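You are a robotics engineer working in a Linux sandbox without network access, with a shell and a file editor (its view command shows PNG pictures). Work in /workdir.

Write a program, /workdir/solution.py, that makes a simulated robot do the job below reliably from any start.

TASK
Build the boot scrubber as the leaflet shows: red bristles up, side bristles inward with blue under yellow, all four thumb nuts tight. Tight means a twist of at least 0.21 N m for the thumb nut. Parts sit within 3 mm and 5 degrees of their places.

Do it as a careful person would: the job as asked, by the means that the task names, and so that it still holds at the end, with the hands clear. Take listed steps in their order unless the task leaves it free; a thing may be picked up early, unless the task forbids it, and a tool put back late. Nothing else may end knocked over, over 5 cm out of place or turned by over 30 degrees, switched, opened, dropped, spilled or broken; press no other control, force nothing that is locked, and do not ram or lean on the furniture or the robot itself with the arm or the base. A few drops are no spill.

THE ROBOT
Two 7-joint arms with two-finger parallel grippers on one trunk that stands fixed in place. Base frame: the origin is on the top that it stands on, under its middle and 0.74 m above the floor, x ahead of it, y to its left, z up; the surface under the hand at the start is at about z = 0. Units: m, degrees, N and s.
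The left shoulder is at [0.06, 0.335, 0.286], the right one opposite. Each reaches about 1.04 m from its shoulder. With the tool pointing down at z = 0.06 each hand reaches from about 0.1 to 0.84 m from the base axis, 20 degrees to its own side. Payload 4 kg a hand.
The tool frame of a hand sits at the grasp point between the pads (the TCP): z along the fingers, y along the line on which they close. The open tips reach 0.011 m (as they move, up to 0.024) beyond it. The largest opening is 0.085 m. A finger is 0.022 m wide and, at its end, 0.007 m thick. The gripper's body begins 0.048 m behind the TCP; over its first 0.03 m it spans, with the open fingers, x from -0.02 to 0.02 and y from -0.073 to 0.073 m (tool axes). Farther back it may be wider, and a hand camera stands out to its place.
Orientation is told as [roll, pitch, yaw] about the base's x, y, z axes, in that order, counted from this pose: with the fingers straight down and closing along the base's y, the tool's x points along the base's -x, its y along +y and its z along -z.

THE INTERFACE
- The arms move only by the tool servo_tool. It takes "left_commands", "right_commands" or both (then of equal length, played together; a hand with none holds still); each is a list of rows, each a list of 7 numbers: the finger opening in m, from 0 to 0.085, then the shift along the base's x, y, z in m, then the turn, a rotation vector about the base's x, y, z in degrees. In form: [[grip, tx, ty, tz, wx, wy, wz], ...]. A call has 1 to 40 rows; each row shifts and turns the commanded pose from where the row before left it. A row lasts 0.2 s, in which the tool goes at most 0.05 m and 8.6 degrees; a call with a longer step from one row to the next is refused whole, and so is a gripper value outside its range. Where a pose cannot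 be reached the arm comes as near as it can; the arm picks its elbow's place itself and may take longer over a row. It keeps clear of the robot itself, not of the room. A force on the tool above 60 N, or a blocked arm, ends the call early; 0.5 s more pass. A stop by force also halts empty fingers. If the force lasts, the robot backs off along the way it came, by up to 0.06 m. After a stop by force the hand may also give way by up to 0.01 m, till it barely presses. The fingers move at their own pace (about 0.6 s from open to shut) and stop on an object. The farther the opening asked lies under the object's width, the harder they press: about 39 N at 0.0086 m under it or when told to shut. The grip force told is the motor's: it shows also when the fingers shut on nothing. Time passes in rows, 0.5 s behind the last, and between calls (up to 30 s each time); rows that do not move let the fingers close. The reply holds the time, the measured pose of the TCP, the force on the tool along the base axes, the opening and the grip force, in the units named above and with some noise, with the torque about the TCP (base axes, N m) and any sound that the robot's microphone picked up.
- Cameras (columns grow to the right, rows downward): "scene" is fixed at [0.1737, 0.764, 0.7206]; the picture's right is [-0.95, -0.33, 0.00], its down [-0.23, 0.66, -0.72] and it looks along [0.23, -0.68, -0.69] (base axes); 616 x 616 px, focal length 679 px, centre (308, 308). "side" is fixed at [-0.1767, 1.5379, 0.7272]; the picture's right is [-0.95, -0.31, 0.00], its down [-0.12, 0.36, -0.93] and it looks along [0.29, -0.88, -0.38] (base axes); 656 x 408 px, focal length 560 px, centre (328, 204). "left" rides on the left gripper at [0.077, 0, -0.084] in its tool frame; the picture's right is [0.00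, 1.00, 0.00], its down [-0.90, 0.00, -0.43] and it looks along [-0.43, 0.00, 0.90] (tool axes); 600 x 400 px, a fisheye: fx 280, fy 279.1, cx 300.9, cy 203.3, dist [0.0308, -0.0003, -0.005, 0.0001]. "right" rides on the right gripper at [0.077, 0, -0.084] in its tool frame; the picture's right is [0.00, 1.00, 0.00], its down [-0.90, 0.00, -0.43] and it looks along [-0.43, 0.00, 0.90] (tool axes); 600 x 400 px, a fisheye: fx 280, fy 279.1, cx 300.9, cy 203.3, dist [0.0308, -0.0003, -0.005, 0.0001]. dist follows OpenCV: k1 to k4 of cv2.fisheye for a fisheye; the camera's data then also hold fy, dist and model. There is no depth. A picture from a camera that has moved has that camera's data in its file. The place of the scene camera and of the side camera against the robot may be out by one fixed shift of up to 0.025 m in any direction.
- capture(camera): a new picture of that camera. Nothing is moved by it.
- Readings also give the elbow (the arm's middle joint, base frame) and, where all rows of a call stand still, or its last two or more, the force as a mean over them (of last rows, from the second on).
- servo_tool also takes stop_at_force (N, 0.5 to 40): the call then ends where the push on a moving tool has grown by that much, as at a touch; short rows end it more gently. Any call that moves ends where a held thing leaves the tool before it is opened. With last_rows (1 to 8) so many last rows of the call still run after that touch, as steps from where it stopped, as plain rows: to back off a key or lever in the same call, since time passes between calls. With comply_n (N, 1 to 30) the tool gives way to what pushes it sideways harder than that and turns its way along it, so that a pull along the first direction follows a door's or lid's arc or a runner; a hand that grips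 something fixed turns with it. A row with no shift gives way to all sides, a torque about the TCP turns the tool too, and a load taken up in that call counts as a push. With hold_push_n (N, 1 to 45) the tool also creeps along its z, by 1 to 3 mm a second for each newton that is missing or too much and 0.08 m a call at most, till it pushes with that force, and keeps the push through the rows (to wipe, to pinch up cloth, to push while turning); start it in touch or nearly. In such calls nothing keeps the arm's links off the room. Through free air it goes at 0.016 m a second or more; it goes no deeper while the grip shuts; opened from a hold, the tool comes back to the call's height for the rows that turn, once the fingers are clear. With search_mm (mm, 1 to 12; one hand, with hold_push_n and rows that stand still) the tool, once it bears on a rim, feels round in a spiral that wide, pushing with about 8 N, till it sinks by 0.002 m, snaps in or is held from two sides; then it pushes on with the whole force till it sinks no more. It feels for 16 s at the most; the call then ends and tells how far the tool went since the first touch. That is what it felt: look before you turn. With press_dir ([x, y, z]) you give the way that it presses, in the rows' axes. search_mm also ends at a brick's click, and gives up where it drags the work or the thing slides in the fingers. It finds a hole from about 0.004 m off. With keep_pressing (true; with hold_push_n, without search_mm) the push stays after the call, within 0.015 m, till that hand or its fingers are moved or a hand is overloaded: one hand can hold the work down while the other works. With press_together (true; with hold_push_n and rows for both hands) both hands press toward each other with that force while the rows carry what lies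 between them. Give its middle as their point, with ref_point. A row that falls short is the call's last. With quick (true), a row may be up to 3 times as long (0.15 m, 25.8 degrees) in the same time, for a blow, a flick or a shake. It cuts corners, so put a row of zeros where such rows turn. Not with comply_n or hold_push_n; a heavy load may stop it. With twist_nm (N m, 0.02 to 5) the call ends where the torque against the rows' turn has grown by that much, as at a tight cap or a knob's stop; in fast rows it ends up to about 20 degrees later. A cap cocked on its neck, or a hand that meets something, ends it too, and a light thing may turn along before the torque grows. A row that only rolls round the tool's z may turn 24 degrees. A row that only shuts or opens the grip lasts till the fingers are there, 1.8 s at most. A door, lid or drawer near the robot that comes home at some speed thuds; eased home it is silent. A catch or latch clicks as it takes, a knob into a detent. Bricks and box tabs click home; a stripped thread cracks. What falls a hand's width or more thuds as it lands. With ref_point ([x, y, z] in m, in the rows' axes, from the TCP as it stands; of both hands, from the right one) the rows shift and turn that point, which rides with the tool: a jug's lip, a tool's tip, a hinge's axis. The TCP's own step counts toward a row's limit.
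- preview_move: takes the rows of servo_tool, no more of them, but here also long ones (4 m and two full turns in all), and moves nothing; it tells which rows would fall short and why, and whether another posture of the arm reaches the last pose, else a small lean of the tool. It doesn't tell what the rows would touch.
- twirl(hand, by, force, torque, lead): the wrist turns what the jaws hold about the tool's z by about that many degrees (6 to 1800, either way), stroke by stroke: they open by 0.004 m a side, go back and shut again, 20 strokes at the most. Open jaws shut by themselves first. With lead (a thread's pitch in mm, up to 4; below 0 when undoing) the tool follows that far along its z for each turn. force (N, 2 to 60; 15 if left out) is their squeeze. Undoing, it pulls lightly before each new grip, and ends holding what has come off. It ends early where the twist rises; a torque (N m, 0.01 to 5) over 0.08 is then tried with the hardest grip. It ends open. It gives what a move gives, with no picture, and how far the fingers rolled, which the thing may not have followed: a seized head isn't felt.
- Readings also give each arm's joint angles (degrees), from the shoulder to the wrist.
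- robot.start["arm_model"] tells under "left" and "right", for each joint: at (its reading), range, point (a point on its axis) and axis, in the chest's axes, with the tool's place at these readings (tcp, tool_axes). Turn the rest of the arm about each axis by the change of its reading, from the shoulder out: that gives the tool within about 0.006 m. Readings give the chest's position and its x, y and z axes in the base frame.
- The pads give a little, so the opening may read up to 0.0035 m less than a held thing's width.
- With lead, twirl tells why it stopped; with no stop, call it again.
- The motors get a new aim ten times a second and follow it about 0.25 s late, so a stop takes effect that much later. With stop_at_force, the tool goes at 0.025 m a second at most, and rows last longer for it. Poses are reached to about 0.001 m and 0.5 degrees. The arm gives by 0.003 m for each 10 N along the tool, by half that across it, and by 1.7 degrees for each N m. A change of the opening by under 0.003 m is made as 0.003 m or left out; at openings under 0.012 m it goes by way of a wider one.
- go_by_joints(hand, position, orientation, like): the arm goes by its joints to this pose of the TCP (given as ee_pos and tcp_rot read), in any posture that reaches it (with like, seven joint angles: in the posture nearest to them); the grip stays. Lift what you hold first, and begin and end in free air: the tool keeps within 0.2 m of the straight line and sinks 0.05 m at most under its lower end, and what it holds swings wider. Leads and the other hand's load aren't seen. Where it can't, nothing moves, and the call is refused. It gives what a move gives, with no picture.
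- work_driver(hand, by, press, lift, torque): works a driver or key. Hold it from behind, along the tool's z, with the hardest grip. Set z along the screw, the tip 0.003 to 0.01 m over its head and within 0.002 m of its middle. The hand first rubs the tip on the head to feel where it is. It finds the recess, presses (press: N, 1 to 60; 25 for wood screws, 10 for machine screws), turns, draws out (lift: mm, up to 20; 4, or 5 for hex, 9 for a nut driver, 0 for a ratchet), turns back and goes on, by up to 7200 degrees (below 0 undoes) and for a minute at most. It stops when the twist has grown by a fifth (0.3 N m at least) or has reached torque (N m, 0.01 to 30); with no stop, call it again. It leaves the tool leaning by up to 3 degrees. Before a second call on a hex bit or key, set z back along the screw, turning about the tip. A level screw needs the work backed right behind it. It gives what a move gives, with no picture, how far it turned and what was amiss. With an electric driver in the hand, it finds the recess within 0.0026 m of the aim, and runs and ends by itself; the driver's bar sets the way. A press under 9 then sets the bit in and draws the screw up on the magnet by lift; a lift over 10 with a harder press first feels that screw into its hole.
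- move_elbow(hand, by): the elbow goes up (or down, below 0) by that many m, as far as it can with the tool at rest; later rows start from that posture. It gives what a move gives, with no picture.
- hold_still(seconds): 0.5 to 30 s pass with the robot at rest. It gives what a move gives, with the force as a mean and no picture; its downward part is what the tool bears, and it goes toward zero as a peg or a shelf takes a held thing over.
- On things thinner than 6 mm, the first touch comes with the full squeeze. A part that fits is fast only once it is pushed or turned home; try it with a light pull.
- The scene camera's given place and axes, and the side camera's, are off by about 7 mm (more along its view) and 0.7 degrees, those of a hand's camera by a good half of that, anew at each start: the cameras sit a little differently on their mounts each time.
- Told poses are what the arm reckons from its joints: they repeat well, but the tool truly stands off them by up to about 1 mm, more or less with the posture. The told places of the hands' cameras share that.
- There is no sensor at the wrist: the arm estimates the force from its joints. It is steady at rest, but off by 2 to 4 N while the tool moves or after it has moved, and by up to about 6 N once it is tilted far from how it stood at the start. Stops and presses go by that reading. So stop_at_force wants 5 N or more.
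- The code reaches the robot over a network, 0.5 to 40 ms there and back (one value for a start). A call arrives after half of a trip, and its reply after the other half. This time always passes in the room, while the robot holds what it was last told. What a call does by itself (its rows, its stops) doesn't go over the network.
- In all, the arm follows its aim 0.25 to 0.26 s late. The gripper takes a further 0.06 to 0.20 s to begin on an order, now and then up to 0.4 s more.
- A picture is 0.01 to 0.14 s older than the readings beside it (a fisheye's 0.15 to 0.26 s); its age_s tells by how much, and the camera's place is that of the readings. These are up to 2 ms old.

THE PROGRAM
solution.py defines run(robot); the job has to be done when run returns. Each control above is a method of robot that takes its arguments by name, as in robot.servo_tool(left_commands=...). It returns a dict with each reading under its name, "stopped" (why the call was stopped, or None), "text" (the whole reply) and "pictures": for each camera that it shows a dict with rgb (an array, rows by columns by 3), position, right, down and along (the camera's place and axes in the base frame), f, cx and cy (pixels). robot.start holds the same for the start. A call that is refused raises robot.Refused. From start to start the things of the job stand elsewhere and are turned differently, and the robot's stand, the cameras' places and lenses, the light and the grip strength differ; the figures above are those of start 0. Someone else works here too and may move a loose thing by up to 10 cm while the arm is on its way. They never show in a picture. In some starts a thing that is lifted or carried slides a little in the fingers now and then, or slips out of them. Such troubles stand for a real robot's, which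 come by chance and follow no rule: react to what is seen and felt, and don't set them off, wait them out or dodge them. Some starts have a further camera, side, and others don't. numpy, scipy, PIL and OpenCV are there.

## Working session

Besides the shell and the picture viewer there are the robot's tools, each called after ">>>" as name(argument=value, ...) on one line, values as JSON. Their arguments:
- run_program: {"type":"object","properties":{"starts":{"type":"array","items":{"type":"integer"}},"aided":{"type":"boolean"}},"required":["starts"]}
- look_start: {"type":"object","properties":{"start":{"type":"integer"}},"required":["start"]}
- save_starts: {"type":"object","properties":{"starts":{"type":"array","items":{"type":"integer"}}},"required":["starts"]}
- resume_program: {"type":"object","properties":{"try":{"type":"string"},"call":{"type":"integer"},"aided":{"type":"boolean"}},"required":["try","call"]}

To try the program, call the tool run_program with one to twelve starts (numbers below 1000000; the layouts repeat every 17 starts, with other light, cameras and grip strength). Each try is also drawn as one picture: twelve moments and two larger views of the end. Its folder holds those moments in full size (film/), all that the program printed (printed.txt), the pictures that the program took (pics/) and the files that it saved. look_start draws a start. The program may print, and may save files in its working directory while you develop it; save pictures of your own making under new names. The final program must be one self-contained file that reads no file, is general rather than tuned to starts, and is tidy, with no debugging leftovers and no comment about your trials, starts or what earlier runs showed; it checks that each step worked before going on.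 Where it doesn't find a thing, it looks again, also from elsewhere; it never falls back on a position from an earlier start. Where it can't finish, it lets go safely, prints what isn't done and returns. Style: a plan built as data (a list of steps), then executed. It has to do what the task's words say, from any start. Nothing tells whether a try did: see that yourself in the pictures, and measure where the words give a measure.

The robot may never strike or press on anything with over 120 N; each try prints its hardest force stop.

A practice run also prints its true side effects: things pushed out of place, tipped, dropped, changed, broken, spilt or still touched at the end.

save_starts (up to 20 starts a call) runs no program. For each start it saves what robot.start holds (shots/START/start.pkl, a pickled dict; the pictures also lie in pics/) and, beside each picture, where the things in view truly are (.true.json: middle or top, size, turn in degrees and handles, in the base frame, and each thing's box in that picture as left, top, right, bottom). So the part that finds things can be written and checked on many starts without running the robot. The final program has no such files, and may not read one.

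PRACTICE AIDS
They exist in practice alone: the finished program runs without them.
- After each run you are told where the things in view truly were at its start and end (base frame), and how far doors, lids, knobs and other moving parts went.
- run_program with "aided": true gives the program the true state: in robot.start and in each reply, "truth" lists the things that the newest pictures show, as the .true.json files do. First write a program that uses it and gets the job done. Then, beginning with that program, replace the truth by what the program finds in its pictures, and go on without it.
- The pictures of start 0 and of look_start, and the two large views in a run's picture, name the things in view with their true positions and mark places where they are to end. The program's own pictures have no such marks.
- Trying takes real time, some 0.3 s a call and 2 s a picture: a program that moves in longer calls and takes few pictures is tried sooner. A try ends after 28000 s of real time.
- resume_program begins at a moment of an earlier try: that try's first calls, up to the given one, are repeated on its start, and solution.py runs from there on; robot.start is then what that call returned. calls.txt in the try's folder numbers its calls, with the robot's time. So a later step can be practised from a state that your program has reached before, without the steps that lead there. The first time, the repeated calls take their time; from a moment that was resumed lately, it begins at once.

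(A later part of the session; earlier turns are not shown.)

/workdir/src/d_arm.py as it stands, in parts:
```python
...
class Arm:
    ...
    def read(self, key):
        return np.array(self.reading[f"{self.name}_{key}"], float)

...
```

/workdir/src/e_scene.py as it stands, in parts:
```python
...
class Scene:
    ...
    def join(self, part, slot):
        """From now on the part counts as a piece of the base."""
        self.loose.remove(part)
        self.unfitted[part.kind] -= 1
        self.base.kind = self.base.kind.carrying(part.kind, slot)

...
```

```bash
cd /workdir && cat src/f_job.py
```

```text
# ------------------------------------------------------------------------------------------ job

HOVER = 85.0
TIGHT = 0.34  # N m
STROKE = 280.0


def viewpoint(place, yaw, back=90.0, pitch=0.0):
    """The tool's pose for looking down at a place from 300 mm above the table."""
    camera = shift(*place[:2, 3], 300) @ spin(z=yaw) @ shift(x=-back) @ spin(y=pitch) @ DOWN
    return camera @ shift(*-CAMERA[:3, 3])


class Job:
    """The robot at work: the methods that take a step are the actions of the plan."""

    def __init__(self, robot):
        self.robot, self.scene = robot, Scene()
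        self.arms = [Arm(robot, "right"), Arm(robot, "left")]
        self.active = self.arms[1]  # the other one keeps out of the way
        self.failed = []            # the moves that have been tried for the present step
        self.taken_from = None      # the tool's pose when it took up its load

    # Getting about

    def travel(self, arm, goal):
        """Takes the tool to the goal, over all that lies between and no higher than needed."""
        if arm is not self.active:
            self.park()
            self.active = arm
        body = [solid.surface[::3] for solid in finger_solids(arm.grip) + HAND_BODY]
        body = np.vstack(body + ([arm.load.surface] if arm.load else []))
        ceiling = self.scene.ceiling()
        arm.raise_elbow()
        path, heights = [arm.pose] + arm.sweep(arm.pose, goal), []
        for pose in path:
            points = transform(pose, body)
            heights.append(max(pose[2, 3] + max(0, *ceiling(points) - points[:, 2]), arm.least_height(pose)))
        rising = np.maximum.accumulate(heights[1:] + heights[-1:])
        falling = np.maximum.accumulate((heights[:1] + heights[:-1])[::-1])[::-1]
        heights = np.maximum(heights, np.minimum(rising, falling))
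        path = [at_height(pose, z) for pose, z in zip(path, heights)] + [goal]
        if not arm.reaches(path):
            arm.barred.append(goal)
            raise Trouble(f"the {arm.name} arm can't get there")
        arm.move(path, rest=1)
        arm.raise_elbow()

    def park(self):
        self.travel(self.active, shift(400, 450 * self.active.side, 260) @ spin(z=180) @ DOWN)

    def arm_costs(self):
        return {arm: 0 if arm is self.active else 2 for arm in self.arms}

    # Looking

    def views_of(self, arm, poses):
        views = []
        for pose in poses:
            self.travel(arm, pose)
            if arm.grip < 85:
                arm.set_grip(85)
            views.append(arm.look())
        return views

    def circle(self, place):
        """Three views of a place from different sides."""
        place = shift(np.clip(place[0, 3], 200, 500), np.clip(place[1, 3], -400, 450))
        arm = self.active if place[1, 3] * self.active.side > -150 else self.arms[self.active is self.arms[0]]
        swings = (100, 180, 260) if arm.swing(arm.pose) < 180 else (260, 180, 100)
        return self.views_of(arm, [viewpoint(place, arm.azimuth(place @ DOWN) + swing) for swing in swings])

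    def look_around(self, place):
        self.scene.update(self.circle(place), place)

    def search(self, kind):
        """Looks all over the table till no part of this kind is missing."""
        for x, y in ((300, 0), (250, -270), (450, -270), (450, 330), (250, 330), (450, 0), (200, 0)):
            if self.scene.missing(kind):
                self.look_around(shift(x, y))
        if not self.scene.parts(kind):
            raise Impasse(f"no {kind.name} is to be found")

    def survey(self, step):
        scene = self.scene = Scene()
        overviews = (self.views_of(self.arms[0], [viewpoint(shift(300, y), yaw)])[0]
                     for y, yaw in ((0, 270), (0, 180), (200, 180), (-200, 180)))
        scene.base = next(filter(None, (find_base(BASE, view) for view in overviews)), None)
        if scene.base is None:
            raise Trouble("the base isn't to be seen")
        rounds, sides = [], []
        for arm in self.arms:
            place = scene.base.pose
            views = self.views_of(arm, [viewpoint(place, 0, back=20, pitch=15)]
                                  + [viewpoint(place, yaw * arm.side) for yaw in (90, 180, 270)])
            scene.base = calibrate(arm, scene.base, views)
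            if scene.base.match < 0.75:
                raise Trouble("the views of the base don't agree")
            rounds += views
            sides += self.circle(shift(380, place[1, 3] + 250 * arm.side))
        scene.leaflet = find_leaflet(rounds + sides, scene.base)
        if scene.leaflet.match < 0.4:
            raise Trouble("the leaflet isn't to be seen")
        scene.add_missing(sides, tumbled=False)
        scene.add_missing(rounds + sides, tumbled=False)
        scene.spots = [part.pose[:2, 3] for part in scene.loose]

    def confirm(self, arm, part):
        """Measures the part anew from close by."""
        views, others = [arm.look()], self.scene.things(but=part)
        found = refit(part, views, IN_PLACE, others)
        if found.match < 0.55 or distance(found.pose, part.pose) > 8:
            raise Trouble(f"the {part.kind.name} is no longer where it was")
        part.pose = found.pose

    # Handling parts

    def choose(self, kind, slot):
        """The best way to bring a part to the slot, or failing that to where it is easier to take."""
        scene, goal = self.scene, self.scene.base.pose @ slot
        self.search(kind)
        parts = sorted(scene.parts(kind), key=lambda part: distance(part.pose, goal))
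        parts = [part for part in parts if scene.base.gap(part.surface).min() < 3] or parts
        goals = {part: [(distance(part.pose, goal) / 40, goal)] for part in parts if part.upright}
        move = best_move(scene, goals, self.arm_costs(), self.failed, LAY_ASIDE + 20)
        move = move or best_move(scene, {part: free_places(scene, part, self.arms) for part in parts},
                                 self.arm_costs(), self.failed, OUT_OF_QUESTION)
        if move is None:
            raise Trouble(f"there is no room to take the {kind.name}")
        self.failed.append(move)
        return move

    def pick_up(self, move):
        arm, part = move.arm, move.part
        arm.grip = move.opening
        self.travel(arm, shift(z=HOVER) @ part.pose @ move.closing)
        self.confirm(arm, part)
        arm.move([shift(z=50) @ part.pose @ move.closing])
        if arm.feel(part.pose @ move.closing):
            raise Trouble("something is in the fingers' way")
        self.confirm(arm, part)
        arm.settle(part.pose @ move.closing)
        if not arm.take(move.grasp.width):
            raise Trouble(f"the fingers didn't close on the {part.kind.name}")
        self.scene.loose.remove(part)
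        arm.load, self.taken_from = Thing(part.kind, inverse(move.grasp.held)), arm.pose
        if arm.feel(shift(z=25) @ arm.pose, force=20) or not arm.holds():
            raise Trouble(f"the {part.kind.name} didn't come along")

    def release(self, arm):
        """Opens the fingers and draws them back."""
        if arm.load and arm.holds():
            self.scene.loose.append(Thing(arm.load.kind, arm.pose @ arm.load.pose))
        arm.load = None
        arm.set_grip(max(arm.grip, arm.width + 10))
        arm.move([shift(z=45) @ arm.pose if lean_of(arm.pose) < 35 else arm.pose @ shift(z=-45)])

    def put_down(self, arm, tool):
        self.travel(arm, shift(z=25) @ tool)
        arm.feel(shift(z=-0.5) @ tool, force=7)
        self.release(arm)

    def line_up(self, arm, slot, rise):
        """Brings the load just over the slot, as one picture shows both; returns the seated tool's pose."""
        for _ in range(4):
            view = arm.look()
            part = fit_in_fingers(Thing(arm.load.kind, arm.pose @ arm.load.pose), view, [self.scene.base])
            base = fit(self.scene.base, [view], IN_PLACE, [part], (), (5, 3, 2, 2))
            if not arm.holds() or part.match < 0.5 or base.match < 0.4:
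                raise Trouble(f"the {part.kind.name} and its place aren't seen as they should be")
            seat = base.pose @ slot @ inverse(part.pose) @ arm.pose
            close = distance(arm.pose, shift(z=rise + 8) @ seat) < 2
            arm.settle(shift(z=rise + 8) @ seat)
            if close:
                break
        return seat

    def insert(self, arm, slot, entry):
        """Lowers the load into a pocket or onto the studs, which begin at the height of the entry."""
        rise, tool = entry - slot[2, 3], self.scene.base.pose @ slot @ inverse(arm.load.pose)
        self.travel(arm, shift(z=rise + 20) @ tool)
        for _ in range(3):
            seat = self.line_up(arm, slot, rise)[2, 3]
            for _ in range(4):
                arm.feel(at_height(arm.pose, tool[2, 3] - 4))
                caught = arm.pose[2, 3]
                if caught > tool[2, 3] + 2.5:
                    arm.search()
                if arm.pose[2, 3] < seat + 2.5 or arm.pose[2, 3] > caught - 2:
                    break
            if arm.pose[2, 3] - seat < rise - 2:
                return self.release(arm)
            arm.move([shift(z=10) @ arm.pose])
        raise Trouble(f"the {arm.load.kind.name} doesn't go in")

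    def bring(self, move, slot, entry):
        self.pick_up(move)
        if distance(move.goal, self.scene.base.pose @ slot) > 1:
            self.put_down(move.arm, move.goal @ move.grasp.held)
            raise Trouble(f"the {move.part.kind.name} had to be laid down for a better grip")
        self.insert(move.arm, inverse(self.scene.base.pose) @ move.goal, entry)

    def press_on(self, arm, tool, top):
        """Presses down with the tips of the shut fingers; returns how far above the top they are stopped."""
        tool = shift(z=top - lowest(tool, 0)) @ tool
        if arm is self.active and distance(arm.pose, tool) < 60:
            arm.move([shift(z=18) @ tool])
        else:
            self.travel(arm, shift(z=18) @ tool)
        arm.set_grip(0)
        arm.feel(shift(z=-5) @ tool)
        above = arm.pose[2, 3] - tool[2, 3]
        arm.grip = 50
        arm.move([shift(z=25) @ arm.pose])
        return above

    def mount(self, step):
        scene, move = self.scene, self.choose(step.kind, step.slot)
        place, part = scene.base.pose @ step.slot, move.part
        if scene.part_in(step.kind, step.slot) is not part or distance(move.goal, place) > 1:
            self.bring(move, step.slot, step.entry)
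            part = scene.loose[-1]
        tool = move.goal @ shift(y=-move.grasp.held[1, 3]) @ move.grasp.held
        above = self.press_on(move.arm, tool, transform(place, step.kind.surface)[:, 2].max())
        part.pose = shift(z=above if above > 2.5 else 0) @ place
        self.confirm(move.arm, part)
        if abs(above) > 2.5 or scene.part_in(step.kind, step.slot) is not part:
            raise Trouble(f"the {step.kind.name} isn't seated")
        scene.join(part, step.slot)

    # The thumb nuts

    def reach_for_nut(self, slot, height):
        """Puts the open fingers round the nut on this stud; returns the arm and the tool's pose."""
        nut = self.scene.base.pose @ at_height(slot, height)
        tool = shift(*nut[:3, 3]) @ grasps(NUT, NUT.rests[0])[0].held
        arm = min(self.arms, key=lambda arm: self.arm_costs()[arm] - arm.side * nut[1, 3] / 50)
        tool = tool @ spin(z=arm.swing(tool) - 180 - STROKE / 2)
        arm.grip = NUT_WIDTH + 12
        self.travel(arm, shift(z=25) @ tool)
        base = fit(self.scene.base, [arm.look()], IN_PLACE, (), (), (5, 3, 2, 2))
        if base.match < 0.4:
            raise Trouble("the base is no longer where it was")
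        tool[:2, 3] = (base.pose @ slot)[:2, 3]
        if arm.feel(tool):
            raise Trouble("something is in the fingers' way")
        return arm, tool

    def run_down(self, arm, tool, depth):
        """Turns the nut down in long strokes till it bears on the rail."""
        sunk = 0.0
        for _ in range(int(depth / THREAD_PITCH * 360 / STROKE) + 5):
            arm.settle(shift(z=-min(sunk, depth) - 0.5) @ tool)
            if not arm.take(NUT_WIDTH):
                raise Trouble("the fingers didn't close on the thumb nut")
            bears = arm.roll(-STROKE, twist_nm=0.4)
            arm.set_grip(NUT_WIDTH + 10)
            turned = (yaw_of(tool) - yaw_of(arm.pose) + 30) % 360 - 30
            arm.roll(turned)
            sunk += THREAD_PITCH * turned / 360
            if bears and sunk > depth - 3:
                return
        raise Trouble("the thumb nut doesn't run down")

    def twist_tight(self, arm, tool):
        arm.settle(tool)
        arm.roll(-60)
        arm.reading = self.robot.twirl(hand=arm.name, by=360, torque=TIGHT, lead=THREAD_PITCH)
        tight = "rose to the torque" in (arm.reading["stopped"] or "")
        arm.grip = arm.width
        self.release(arm)
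        if not tight:
            raise Trouble("the thumb nut doesn't get tight")

    def screw_on(self, step):
        scene, start = self.scene, at_height(step.slot, THREAD_START)
        nut = scene.part_in(NUT, at_height(step.slot, (THREAD_START + NUT_SEAT) / 2), slack=6)
        if not nut:
            self.bring(self.choose(NUT, start), start, step.entry)
            nut = scene.loose[-1]
        height = np.clip((inverse(scene.base.pose) @ nut.pose)[2, 3], NUT_SEAT, THREAD_START)
        arm, tool = self.reach_for_nut(step.slot, height)
        self.run_down(arm, tool, height - NUT_SEAT)
        nut.pose = scene.base.pose @ step.slot
        self.twist_tight(arm, shift(z=NUT_SEAT - height) @ tool)
        if self.press_on(arm, arm.pose, STUD_TOP) > 2:
            raise Trouble("the thumb nut isn't down on the rail")
        scene.join(nut, step.slot)

    def retighten(self, step):
        self.twist_tight(*self.reach_for_nut(step.slot, NUT_SEAT))

    def stand_clear(self, step):
        self.park()

    # When an attempt has failed

    def let_go(self):
        """Empties the hand: what it still holds goes back, or else straight down."""
        arm = self.active
        if arm.load and arm.holds():
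            with contextlib.suppress(Trouble, self.robot.Refused):
                return self.put_down(arm, self.taken_from)
            arm.feel(at_height(arm.pose, 20), force=7)
        self.release(arm)

    def carry_out(self, step):
        self.failed, place = [], None
        for _ in range(ATTEMPTS):
            try:
                if place is not None:
                    self.let_go()
                    if step.kind:
                        self.look_around(place)
                return step.action(self, step)
            except (Trouble, self.robot.Refused) as trouble:
                print(f"{step.text}: {trouble}")
                place = self.active.pose
        raise Impasse(f"it didn't work in {ATTEMPTS} attempts")


# ----------------------------------------------------------------------------------------- plan

ATTEMPTS = 12


@dataclass
class Step:
    text: str
    action: object
    kind: Kind = None
    slot: np.ndarray = None  # the part's place, in the frame of the scrubber's base
    entry: float = STUD_TOP  # the height at which it meets the base


def build_plan():
    plan = [Step("find the base and the parts", Job.survey)]
    for number, x in enumerate(BRUSH_POCKETS, 1):
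        slot = shift(x, 0, POCKET_FLOOR) @ spin(z=90)
        plan.append(Step(f"fit red brush {number}, bristles up", Job.mount, RED, slot, TRAY_TOP))
    slot = shift(BAR_POCKET, 0, POCKET_FLOOR) @ spin(z=90)
    plan.append(Step("fit the mud bar", Job.mount, BAR, slot, TRAY_TOP))
    height = COLLAR_TOP
    for kind in (BLUE, YELLOW, RAIL):
        for number, turn in enumerate((0, 180), 1):
            slot = spin(z=turn) @ shift(0, -STUD_Y, height)
            plan.append(Step(f"fit {kind.name} {number}", Job.mount, kind, slot))
        height += kind.solids[0].high[2]
    nuts = list(enumerate((shift(x, y, NUT_SEAT) for x, y in STUDS), 1))
    plan += [Step(f"screw on thumb nut {number}", Job.screw_on, NUT, slot) for number, slot in nuts]
    plan += [Step(f"check that nut {number} is tight", Job.retighten, NUT, slot) for number, slot in nuts[::-1]]
    return plan + [Step("take the hands away", Job.stand_clear)]


def run(robot):
    job, plan = Job(robot), build_plan()
    for number, step in enumerate(plan):
        try:
            job.carry_out(step)
        except Impasse as impasse:
            with contextlib.suppress(Trouble, robot.Refused):
                job.let_go()
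                job.park()
            print(f"Stopped: {impasse}.  Not done:", "; ".join(later.text for later in plan[number:]))
            return
    print("The boot scrubber is built.")
```

```bash
cd /workdir && cat src/z_dev.py src/y_drop.py src/y_offset.py dev/w.py dev/dsum.py dev/ed.py; ls dev; ls runs | tail -30
```

```text
# ---- development logging
import sys, time, pickle
_T0 = time.time(); _S = {'n': 0, 'truth': [], 'job': None, 'joined': []}
np.set_printoptions(precision=1, suppress=True, linewidth=200)
_KINDS = {'red bottom brush': RED, 'mud bar': BAR, 'blue side brush': BLUE, 'yellow side brush': YELLOW, 'clamp rail': RAIL, 'thumb nut': NUT}
def _log(*a):
    j = _S['job']; print(f"[{int(time.time()-_T0)} {int(time.process_time())} t{j.active.reading['t'] if j else 0}]", *a)
def _centre(kind, pose): return transform(pose, (kind.surface.min(0) + kind.surface.max(0)) / 2)
def _true(kind, pose):
    T = [t for t in _S['truth'] if _KINDS.get(t['name']) is kind]
    if not T: return ''
    c = _centre(kind, pose)
    t = min(T, key=lambda t: np.linalg.norm(np.array(t['centre'])*1000 - c))
    return f"err {c - np.array(t['centre'])*1000} tilt {np.degrees(np.arccos(np.clip(pose[2,2],-1,1))):.0f}/{t['tilt']}"
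def _unknown(kind):
    sc = _S['job'].scene; known = [_centre(kind, t.pose) for t in sc.parts(kind)] + [_centre(kind, sc.base.pose @ s) for n, s in _S['joined'] if n == kind.name]
    return [(t['centre'], t['yaw'], t['tilt']) for t in _S['truth'] if _KINDS.get(t['name']) is kind and all(np.linalg.norm(np.array(t['centre'])*1000 - c) > 14 for c in known)]
def _wrap(cls, name, after=None, before=None):
    old = getattr(cls, name) if cls else globals()[name]
    def new(*a, **k):
        if before: before(*a, **k)
        r = old(*a, **k)
        if after: after(r, *a, **k)
        return r
    setattr(cls, name, new) if cls else globals().__setitem__(name, new)
    return new
def _look(self):
    self.play(self.still(1)); o = self.robot.capture(camera=self.name); _S['truth'] = o.get('truth', []); p = o['pictures'][self.name]; v = View(p, self); v.n = _S['n']
    sc = _S['job'].scene; pk = lambda t: None if t is None else (t.kind.name, t.pose)
    pickle.dump(dict(picture={k: x for k, x in p.items() if k != 'rgb'}, png=cv2.imencode('.png', p['rgb'])[1], truth=_S['truth'], reading={k: x for k, x in self.reading.items() if k not in ('pictures', 'truth', 'text')}, hand=self.name, mount=self.mount, base=pk(sc.base), leaflet=pk(sc.leaflet), loose=[pk(t) for t in sc.loose], load=pk(self.load), joined=_S['joined'][:], spots=sc.spots), open(f"v{_S['n']:03d}.pkl", 'wb')); _S['n'] += 1
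    return v
Arm.look = _look
_wrap(Scene, 'join', before=lambda s, part, slot: (_S['joined'].append((part.kind.name, slot)), _log('  joined', part.kind.name, np.array(part.misfit(s.base.pose @ slot)), _true(part.kind, s.base.pose @ slot))))
_wrap(Job, 'carry_out', before=lambda s, step: _log('STEP', step.text))
_wrap(None, 'calibrate', after=lambda r, arm, b, v: _log('  calib', arm.name, as_vector(arm.mount), 'base', r.pose[:3, 3], f'{yaw_of(r.pose):.1f} m {r.match:.2f}'))
_wrap(None, 'find_leaflet', after=lambda r, *a: _log('  leaflet', r.pose[:2, 3], f'm {r.match:.2f}'))
_wrap(None, 'recognise', after=lambda r, kind, views, others, tumbled=False, wanted=1: _log('  recognise', kind.name, 'T' if tumbled else '', f'v{views[0].n}-{views[-1].n}', [f"{t.pose[:3,3].round()} m{t.match:.2f}" + (' ' + _true(kind, t.pose) if tumbled else '') for t in r], *(['TRUE', _unknown(kind)] if tumbled and kind in PARTS else [])))
_wrap(Job, 'choose', after=lambda m, s, kind, slot: _log('  move', m.arm.name, m.part.pose[:3, 3].round(), f'yaw {yaw_of(m.part.pose):.0f} rest', m.part.rest()[0].turn, 'grasp', m.grasp.held[:3, 3].round(), f'lean {lean_of(m.part.pose @ m.closing):.0f}/{lean_of(m.goal @ m.grasp.held):.0f} op {m.opening:.0f} goal', m.goal[:3, 3].round(), 'eff %.1f %.1f' % (m.arm.effort(m.part.pose @ m.closing), m.arm.effort(m.goal @ m.grasp.held)), 'room %.1f %.1f' % (hand_clearance(m.part.pose @ m.closing, m.opening, s.scene.obstacles(m.part), 20), hand_clearance(m.goal @ m.grasp.held, m.grasp.width + 10, s.scene.obstacles(m.part), 20))))
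_refit = refit
def refit(thing, views, spread, others=()):
    r = _refit(thing, views, spread, others)
    if len(views) == 1 or (r.match < 0.7 and sys._getframe(1).f_code.co_name in ('update', 'follow_base')): _log('    refit', thing.kind.name, f'v{views[-1].n} m {r.match:.2f} sup {r.support}/{r.shown} d {distance(r.pose, thing.pose):.1f}', _true(r.kind, r.pose))
    return r
_wrap(None, 'fit_in_fingers', after=lambda r, t, v, o: _log('    inhand', f'v{v.n} m {r.match:.2f}', as_vector(inverse(v.tool) @ r.pose @ inverse(t.pose) @ v.tool @ spin())[3:], transform(inverse(v.tool), r.pose[:3, 3]) - transform(inverse(v.tool), t.pose[:3, 3]), _true(r.kind, r.pose)))
def _felt(r, s, goal, force=10.0, **o):
    if r or o: _log('    feel', 'hit' if r else 'free', (s.pose - goal)[:3, 3], 'F', s.read('ft_force'), f'w {s.width:.1f}', o or '', (s.reading['stopped'] or '')[:70] if 'changed by' not in (s.reading['stopped'] or '') else '')
_wrap(Arm, 'feel', after=_felt)
_wrap(Arm, 'take', after=lambda r, s, w: r or _log(f'    take {w} got {s.width:.1f}'))
_wrap(Arm, 'roll', after=lambda r, s, turn, **o: r and _log('    roll', f'z {s.pose[2,3]:.1f} sw {s.swing(s.pose):.0f} T', s.reading[s.name + '_wrist_torque'], s.read('ft_force'), r[:80]))
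_wrap(Arm, 'search', before=lambda s: _S.__setitem__('p', s.pose), after=lambda r, s: _log('    search', (s.pose - _S['p'])[:3, 3], 'F', s.read('ft_force'), (s.reading['stopped'] or '')[30:80]))
_wrap(Job, 'press_on', after=lambda r, *a: _log(f'    press {r:.1f}'))
_wrap(Arm, 'reaches', after=lambda r, s, P: r or _log('    UNREACHABLE', s.name, 'from', s.pose[:3, 3], s.read('joint angles'), 'to', P[-1][:3, 3], f'y{yaw_of(P[-1]):.0f} l{lean_of(P[-1]):.0f} axis', P[-1][:3, 2] * 10, f'sw {s.swing(P[-1]):.0f} span {np.linalg.norm(s.wrist(P[-1])):.0f}', _S.get('preview')))
_move = Arm.move
def _newmove(s, poses, step=45.0, rest=0):
    p0, j0 = s.pose, s.read('joint angles')
    try: return _move(s, poses, step, rest)
    except Trouble:
        _log('    MOVE from', p0[:3, 3], f'y{yaw_of(p0):.0f}', j0, 'to', poses[-1][:3, 3], f'y{yaw_of(poses[-1]):.0f} l{lean_of(poses[-1]):.0f}', 'got', s.pose[:3, 3], f'y{yaw_of(s.pose):.0f}', s.read('joint angles'), s.read('elbow') * 1000, s.read('ft_force')); raise
Arm.move = _newmove
_run = run
def run(robot):
    sys.stdout = open('log.txt', 'w', buffering=1)
    init = Job.__init__
    def new(s, robot): init(s, robot); _S['job'] = s
    Job.__init__ = new
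    class Proxy:
        def __getattr__(s, k):
            f = getattr(robot, k)
            if k not in ('twirl', 'move_elbow', 'servo_tool', 'preview_move'): return f
            def g(**a):
                o = f(**a)
                if k == 'twirl': _log('    twirl', o.get('fingers rolled'), o.get('strokes'), o['stopped'], [(t['centre'], t['yaw']) for t in o.get('truth', []) if 'nut' in t['name'] and np.linalg.norm(np.array(t['centre']) - o[a['hand'] + '_ee_pos']) < .05])
                if k == 'preview_move': _S['preview'] = o['text'][:260].replace('\n', ' | ')
                for key in o:
                    if 'sound' in key or 'heard' in key: _log('    SOUND', key, o[key])
                return o
            return g
    try: _run(Proxy())
    except Exception:
        import traceback; traceback.print_exc(file=sys.stdout)
    _log('END')

_rng = np.random.default_rng()
_D = {'due': False}
_P = {RED: .5, BAR: .7, BLUE: .4, YELLOW: .4, RAIL: .4, NUT: .5}
_carry_out = Job.carry_out
def _new_carry_out(s, step):
    if step.action is Job.retighten: return
    _D['due'] = step.kind in _P and _rng.random() < _P[step.kind]
    try: return _carry_out(s, step)
    except Impasse as e:
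        if step.kind not in (RED, BAR, NUT, RAIL) : raise
        print('GAVE UP', step.text, e)
        with contextlib.suppress(Trouble, s.robot.Refused): s.let_go()
        if s.scene.missing(step.kind): s.scene.unfitted[step.kind] -= 1
        if step.kind is RAIL: raise
Job.carry_out = _new_carry_out
_move2 = Arm.move
def _dropping(s, poses, step=45.0, rest=0):
    if _D['due'] and s.load and len(poses) > 3:
        _D['due'] = False
        rows = s.rows(poses, step); k = int(_rng.integers(0, len(rows) - 1)); s.grip = s.width + 12
        s.play(rows[:k] + [[s.grip / 1000] + r[1:] for r in rows[k:k + 3]] + s.still(2))
        _log('    DROP', s.load.kind.name, f'row {k}/{len(rows)}', s.pose[:3, 3])
        raise Trouble('dropped on purpose')
    return _move2(s, poses, step, rest)
Arm.move = _dropping
def _no_screw(s, step):
    scene, start = s.scene, at_height(step.slot, THREAD_START)
    nut = scene.part_in(NUT, at_height(step.slot, (THREAD_START + NUT_SEAT) / 2), slack=6)
    if not nut:
        s.bring(s.choose(NUT, start), start, step.entry); nut = scene.loose[-1]
    s.active.look(); scene.join(nut, start)
Job.screw_on = _no_screw

_rng = np.random.default_rng()
_line_up = Job.line_up
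def _bad_line_up(s, arm, slot, rise):
    seat = _line_up(s, arm, slot, rise)
    a, r = _rng.uniform(0, 6.283), _rng.choice([0, 1.2, 2.0, 3.0])
    if r:
        _log(f'    OFFSET {r} dir {np.degrees(a):.0f}'); arm.settle(shift(r * np.cos(a), r * np.sin(a)) @ arm.pose)
    return seat
Job.line_up = _bad_line_up
from dev.v import *
NAMES={k.name:k for k in (BASE,RED,BAR,BLUE,YELLOW,RAIL,NUT,LEAFLET)}
def lv(run,n):
    d=pickle.load(open(f'runs/{run}/v{n:03d}.pkl','rb'))
    a=Arm(FakeRobot(d['reading']),d['hand']); a.mount=d['mount']
    p=dict(d['picture']); p['rgb']=cv2.imdecode(d['png'],1)
    v=View(p,a); v.n=n; v.d=d; v.truth=[from_truth(t) for t in d['truth'] if t['name'] in KINDS]
    sc=Scene(); mk=lambda t: None if t is None else Thing(NAMES[t[0]],t[1])
    sc.base=mk(d['base']); sc.leaflet=mk(d['leaflet']); sc.loose=[mk(t) for t in d['loose']]
    for name,slot in d['joined']:
        sc.unfitted[NAMES[name]]-=1
        if sc.base: sc.base.kind=sc.base.kind.carrying(NAMES[name],slot)
    a.load=mk(d['load']); v.scene=sc
    return v
import sys,re
# per step with trouble: what was dropped, where it truly lay, and the troubles that followed
for d in sys.argv[1:]:
    print('==',d); steps=open(d+'/log.txt').read().split(' STEP ')[1:]
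    for s in steps:
        L=s.split('\n'); tr=[l.split(': ',1)[1] for l in L if l.startswith(L[0]+':')]
        if not tr: continue
        dr=[l for l in L if 'DROP' in l]; rec=[l for l in L if 'recognise' in l and ' T ' in l]
        ok='OK  ' if any('joined' in l for l in L) else 'FAIL'
        short=lambda t: {'dropped on':'D','no longer':'moved','laid down':'laid',"didn't close":'noclose','no room':'noroom',"can't get":'unreach',"come along":'nolift',"fingers' way":'blocked',"aren't seen":'unseen',"go in":'noin',"seated":'unseated','left the tool':'slip','fell short':'short','force':'force'}
        ts=[next((v for k,v in short(t).items() if k in t),t[:30]) for t in tr]
        first=''
        if rec:
            m=re.search(r"(v\d+-\d+) (\[.*\]) TRUE (.*)",rec[0]); first=m[1]+' '+re.sub(r'\s+',' ',m[2]).replace('. ',' ').replace('.]',']')[:75]+' T '+m[3][:60] if m else ''
        z=re.search(r'([\d.]+)\]$',dr[0])[1][:3] if dr else ''
        print(ok,L[0][4:22].ljust(18),z,' '.join(ts)[:80],'|',first)
def sub(f,a,b):
    f='/workdir/src/'+f; s=open(f).read(); assert s.count(a)==1,(f,a,s.count(a)); open(f,'w').write(s.replace(a,b))
def between(f,a,b,new):
    f='/workdir/src/'+f; s=open(f).read(); assert s.count(a)==1,(f,a,s.count(a)); i=s.index(a); j=s.index(b,i) if b else len(s); open(f,'w').write(s[:i]+new+s[j:])
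a.png
b.png
core0.py
data.py
det.py
det0.pkl
det1.pkl
detsum.py
dims.py
dsum.py
ed.py
fb2.py
fitbase.py
gsum.py
lay.py
lib0.py
m.py
s1.py
s2.py
s3.py
s4.py
t1.py
t10.py
t2.py
t3.py
t4.py
t5.py
t6.py
t7.py
t8.py
t9.py
v.py
vis0.py
w.py
010_start15
010_start4
010_start5
010_start6
010_start7
010_start8
010_start9
011_start10
012_start17
012_start21
013_start22
013_start23
013_start24
013_start25
013_start26
013_start27
013_start28
013_start29
014_start34
014_start35
014_start36
014_start37
014_start38
014_start39
014_start42
014_start44
014_start47
014_start48
014_start49
014_start50
```

View /workdir/start0/pics/000_scene.png

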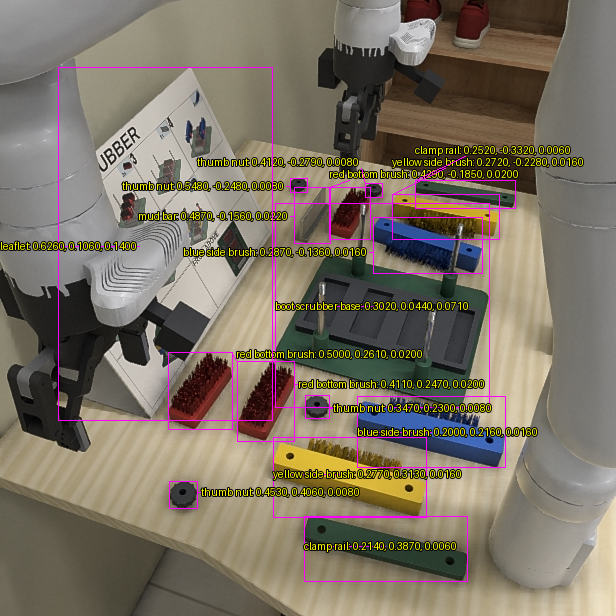

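```bash
cd /workdir && sed -i "s/z=re.search(r'(\[\\\\d.\]+)\\\\\]\$',dr\[0\])\[1\]\[:3\] if dr else ''/z=''/" dev/dsum.py && python3 - <<'E'
s=open('/workdir/dev/dsum.py').read()
import re
L=s.split('\n')
L=[("        z=dr[0].rstrip(' ]').split()[-1][:3] if dr else ''" if l.strip().startswith('z=') else l) for l in L]
open('/workdir/dev/dsum.py','w').write('\n'.join(L))
E
python3 dev/dsum.py runs/014_start{39,42,44,47,48,49,50} | cut -c1-260; head -30 runs/014_start35/log.txt | cut -c1-420
```

```text
== runs/014_start39
OK   red brush 2, brist 195 D | v21-23 ['[462 191 0] m0.85 err [-0.1 -0.5 -0.2] tilt 0/0'] T [([0.462, 0.191, 0.02], -66.0, 0)]
OK   red brush 3, brist 104 D moved unseen moved laid | v33-35 ['[246 -22 45] m0.64 err [0 1.1 1.1] tilt 102/100'] T [([0.255, -0.006, 0.04], -27.0, 100)]
OK   w on thumb nut 1   87. D moved | v97-99 ['[ 385 -353 -0] m0.89 err [ 0.1 0.4 -0.2] tilt 0/0'] T [([0.385, -0.353, 0.008], -101.0, 0)]
OK   w on thumb nut 3   187 D | v117-119 [] T [([0.275, 0.149, 0.016], -124.0, 0)]
FAIL w on thumb nut 4    moved noroom noroom noroom noroom noroom noroom noroom noroom noroom noroom noro | v129-131 [] T [([0.275, 0.149, 0.016], -124.0, 0)]
== runs/014_start42
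FAIL  the base and the   unreach | 
OK   red brush 1, brist 194 D | v26-28 ['[ 362 -100 -0] m0.89 err [-1.3 -0 -5.5] tilt 0/6'] T [([0.363, -0.1, 0.025], -96.0, 6)]
FAIL red brush 3, brist 134 D unreach short unreach unreach unreach unreach unreach unreach unreach short sh | v41-43 ['[60 40 0] m0.92 err [-0 0.3 -0.4] tilt 0/0'] T [([0.06, 0.04, 0.02], -65.0, 0)]
FAIL the mud bar        201 D noroom noroom noroom noroom noroom noroom noroom noroom noroom noroom noroom | v81-83 ['[ 531 -136 13] m0.91 err [131.1 -56.1 -3.6] tilt 102/92'] T [([0.378, -0.079, 0.012], -92.0, 92)]
OK   blue brush 1       190 D | v116-118 ['[ 227 -118 0] m0.86 err [ 0.6 -0.5 -2.8] tilt 0/6'] T [([0.224, -0.107, 0.019], 105.0, 6)]
OK   rail 2              unreach | 
OK   w on thumb nut 1   188 D | v154-156 ['[ 244 -145 0] m0.92 err [-0 -1 -0.2] tilt 0/0'] T [([0.244, -0.144, 0.008], -61.0, 0)]
OK   w on thumb nut 2   92. D | v164-166 ['[ 456 -289 0] m0.89 err [-0.2 -0.8 -0.1] tilt 0/0'] T [([0.456, -0.288, 0.008], -63.0, 0)]
OK   w on thumb nut 3   95. D | v174-176 ['[382 357 -0] m0.93 err [ 0.6 0.4 -0.5] tilt 0/0'] T [([0.381, 0.357, 0.008], -71.0, 0)]
OK   w on thumb nut 4   187 D | v184-186 ['[297 272 -0] m0.90 err [ 0.6 1 -0.4] tilt 0/0'] T [([0.296, 0.271, 0.008], -110.0, 0)]
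== runs/014_start44
OK   red brush 2, brist 195 D laid | v22-24 ['[264 209 23] m0.79 err [ 0.3 -1.7 1 ] tilt 88/81'] T [([0.265, 0.191, 0.023], -176.0, 81)]
== runs/014_start47
OK   red brush 1, brist 171 D | v17-19 ['[426 178 0] m0.85 err [-0.8 0.4 -0.3] tilt 0/0'] T [([0.427, 0.178, 0.02], -75.0, 0)]
OK   red brush 3, brist 194 D laid | v32-34 ['[ 363 -141 20] m0.69 err [-0.2 -0.2 -0.2] tilt 90/90'] T [([0.344, -0.141, 0.02], -90.0, 90)]
FAIL the mud bar        200 D noroom noroom noroom noroom noroom noroom noroom noroom noroom noroom noroom | v47-49 [] T [([0.278, -0.055, 0.063], 22.0, 90)]
FAIL blue brush 1        moved moved moved moved moved short short short short short moved moved | v91-93 ['[283 -49 118] m0.86 err [-0.2 0.4 -0 ] tilt 5/4'] T [([0.183, 0.226, 0.016], -96.0, 0), ([0.283, -0.038, 0.134],
== runs/014_start48
OK   red brush 1, brist 196 D noclose | v17-19 [] T [([0.49, 0.133, 0.05], 0.0, 113)]
OK   red brush 2, brist 196 moved D moved noroom | v50-52 [] T [([0.49, 0.133, 0.05], 0.0, 113)]
FAIL red brush 3, brist  noroom noroom noroom noroom noroom noroom noroom noroom noroom noroom noroom nor | 
FAIL yellow brush 1     189 D noroom noroom noroom noroom noroom noroom noroom noroom noroom noroom noroom | v129-131 ['[305 -87 0] m0.93 err [ 0.4 -0.7 -2.5] tilt 0/6'] T [([0.304, -0.075, 0.019], 93.0, 6)]
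== runs/014_start49
FAIL the mud bar        160 D noroom noroom noroom noroom noroom noroom noroom noroom noroom noroom noroom | v32-34 [] T [([0.2, 0.001, 0.018], -89.0, 137)]
OK   blue brush 1       189 D | v70-72 ['[ 305 -127 0] m0.91 err [-0.4 -0.5 -1.5] tilt 0/5'] T [([0.307, -0.116, 0.018], 80.0, 5)]
OK   blue brush 2       190 D | v80-82 ['[326 138 141] m0.88 err [0.1 0.5 0 ] tilt 0/0'] T [([0.326, 0.127, 0.157], -87.0, 0)]
OK   yellow brush 2     192 D | v95-97 ['[328 312 1] m1.00 err [-1.9 0.3 0.5] tilt 0/0'] T [([0.328, 0.301, 0.016], -100.0, 0)]
OK   rail 1             188 D | v105-107 ['[ 330 -166 -0] m0.98 err [-0 -0.1 -0.1] tilt 0/0'] T [([0.33, -0.166, 0.006], -87.0, 0)]
OK   rail 2             103 D | v115-117 ['[243 400 1] m0.91 err [-0.6 0.4 0.8] tilt 0/0'] T [([0.244, 0.4, 0.006], -85.0, 0)]
OK   w on thumb nut 1   187 D moved laid | v125-127 [] T [([0.308, -0.093, 0.012], 3.0, 32)]
FAIL w on thumb nut 4   188 D laid unreach unreach unreach laid short short short short short short | v160-162 ['[332 267 16] m0.91 err [-0.7 0.8 0.2] tilt 180/180'] T [([0.333, 0.266, 0.008], -32.0, 180)]
FAIL  the hands away     unreach short short short short short short short short short short short | 
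== runs/014_start50
OK   red brush 3, brist 195 D | v27-29 ['[ 402 -129 0] m0.90 err [ 0.2 -1 -0.2] tilt 0/0'] T [([0.402, -0.128, 0.02], -31.0, 0)]
FAIL the mud bar        79. D noroom noroom noroom noroom noroom noroom noroom noroom noroom noroom noroom | v37-39 [] T [([0.224, 0.045, 0.033], -91.0, 0)]
OK   yellow brush 1     191 D | v85-87 ['[ 305 -129 -0] m1.00 err [ 0.1 -0.4 -0.2] tilt 0/0'] T [([0.305, -0.118, 0.016], 92.0, 0)]
FAIL yellow brush 2      noclose noclose noroom noroom noroom noroom noroom noroom noroom noroom noroom n | 
[0 0 t0.0] STEP find the base and the parts
[55 2 t36.1]   calib right [-0.6  2.7 -1.7 -0.5 -0.3  0.2] base [335.8   7.6  -0.8] 2.0 m 0.91
[80 2 t7.9]     UNREACHABLE left from [399.6 451.  261.1] [123.3 -12.  139.8 105.1   8.3  66.2  13.8] to [368.3   7.6 198.5] y-0 l15 axis [-2.6  0.  -9.7] sw 40 span 550 left hand would fall short: row 26 (row 26: joint 1 at its end (1 is at the shoulder); short by 0.015 m and 6.0 degrees; another posture of the arm reaches the last pose)
find the base and the parts: the left arm can't get there
[144 4 t82.9]   calib right [-0.7  3.1 -2.5 -0.5 -0.4  0.4] base [336.    7.7   0.2] 1.9 m 0.91
[173 4 t55.5]     UNREACHABLE left from [399.9 450.2 259.6] [123.1 -12.1 139.4 105.4   8.5  65.7  13.5] to [368.5   7.7 198.5] y-0 l15 axis [-2.6  0.  -9.7] sw 40 span 550 left hand would fall short: row 26 (row 26: joint 1 at its end (1 is at the shoulder); short by 0.016 m and 6.0 degrees; another posture of the arm reaches the last pose)
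find the base and the parts: the left arm can't get there
[227 6 t127.2]   calib right [-1.   2.8 -1.2 -0.4 -0.2  0. ] base [335.7   7.8  -1.3] 2.3 m 0.91
[258 6 t102.1]     UNREACHABLE left from [399.7 449.6 260.3] [123.4 -12.1 139.  105.3   9.1  65.9  12.7] to [368.2   7.8 198.5] y-0 l15 axis [-2.6  0.  -9.7] sw 40 span 550 left hand would fall short: row 26 (row 26: joint 1 at its end (1 is at the shoulder); short by 0.018 m and 7.0 degrees; another posture of the arm reaches the last pose)
find the base and the parts: the left arm can't get there
[317 8 t173.9]   calib right [-1.   2.9 -1.6 -0.4 -0.2  0. ] base [335.9   7.7  -0.7] 2.3 m 0.91
[348 8 t146.5]     UNREACHABLE left from [400.6 450.2 259.8] [122.9 -12.4 138.9 105.1   8.8  66.   12.7] to [368.4   7.7 198.5] y-0 l15 axis [-2.6  0.  -9.7] sw 40 span 550 left hand would fall short: row 26 (row 26: joint 1 at its end (1 is at the shoulder); short by 0.017 m and 6.0 degrees; another posture of the arm reaches the last pose)
find the base and the parts: the left arm can't get there
[407 10 t220.7]   calib right [-0.9  2.9 -1.7 -0.5 -0.3  0.2] base [336.    7.7  -0.7] 2.1 m 0.91
[439 10 t193.3]     UNREACHABLE left from [399.8 449.6 259.9] [124.  -11.7 140.7 105.6   7.9  65.5  14.1] to [368.5   7.7 198.5] y-0 l15 axis [-2.6  0.  -9.7] sw 40 span 550 left hand would fall short: row 26 (row 26: joint 1 at its end (1 is at the shoulder); short by 0.016 m and 7.0 degrees; another posture of the arm reaches the last pose)
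find the base and the parts: the left arm can't get there
[489 12 t265.0]   calib right [-1.3  2.8 -1.6 -0.4 -0.1 -0.4] base [335.7   7.8  -0.8] 2.7 m 0.90
[519 12 t240.1]     UNREACHABLE left from [400.2 449.4 258.9] [123.6 -12.2 139.6 105.4   8.7  65.7  12.8] to [368.2   7.8 198.5] y-0 l15 axis [-2.6  0.  -9.7] sw 40 span 550 left hand would fall short: row 26 (row 26: joint 1 at its end (1 is at the shoulder); short by 0.017 m and 7.0 degrees; another posture of the arm reaches the last pose)
find the base and the parts: the left arm can't get there
[575 14 t311.8]   calib right [-1.   2.8 -1.7 -0.5 -0.2  0.1] base [335.7   7.6  -0.8] 2.2 m 0.91
[609 14 t284.4]     UNREACHABLE left from [399.4 449.6 259.7] [123.  -12.1 139.  105.4   8.7  65.8  12.9] to [368.2   7.6 198.5] y-0 l15 axis [-2.6  0.  -9.7] sw 40 span 550 left hand would fall short: row 26 (row 26: joint 1 at its end (1 is at the shoulder); short by 0.017 m and 6.0 degrees; another posture of the arm reaches the last pose)
find the base and the parts: the left arm can't get there
[667 15 t357.6]   calib right [-1.2  3.4 -2.8 -0.4 -0.2 -0.1] base [336.1   7.7   0.5] 2.3 m 0.91
[696 15 t331.2]     UNREACHABLE left from [399.7 449.6 259.6] [122.7 -12.2 138.6 105.4   8.9  65.8  13.2] to [368.6   7.7 198.5] y-0 l15 axis [-2.6  0.  -9.7] sw 40 span 550 left hand would fall short: row 26 (row 26: joint 1 at its end (1 is at the shoulder); short by 0.017 m and 7.0 degrees; another posture of the arm reaches the last pose)
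find the base and the parts: the left arm can't get there
[748 17 t402.6]   calib right [-1.6  3.1 -2.3 -0.5 -0.  -0.5] base [336.    7.7  -0. ] 2.9 m 0.90
[779 17 t376.8]     UNREACHABLE left from [399.5 449.4 259.5] [122.9 -12.3 138.7 105.3   8.9  66.   12.7] to [368.5   7.7 198.5] y-0 l15 axis [-2.6  0.  -9.7] sw 40 span 550 left hand would fall short: row 26 (row 26: joint 1 at its end (1 is at the shoulder); short by 0.018 m and 7.0 degrees; another posture of the arm reaches the last pose)
find the base and the parts: the left arm can't get there
[829 19 t446.7]   calib right [-1.6  3.  -2.3 -0.5 -0.  -0.5] base [335.8   7.6  -0.1] 2.8 m 0.91
[855 19 t421.9]     UNREACHABLE left from [399.5 450.5 259.8] [122.2 -12.2 138.3 105.5   8.7  65.7  13.5] to [368.3   7.6 198.5] y-0 l15 axis [-2.6  0.  -9.7] sw 40 span 550 left hand would fall short: row 26 (row 26: joint 1 at its end (1 is at the shoulder); short by 0.017 m and 7.0 degrees; another posture of the arm reaches the last pose)
```

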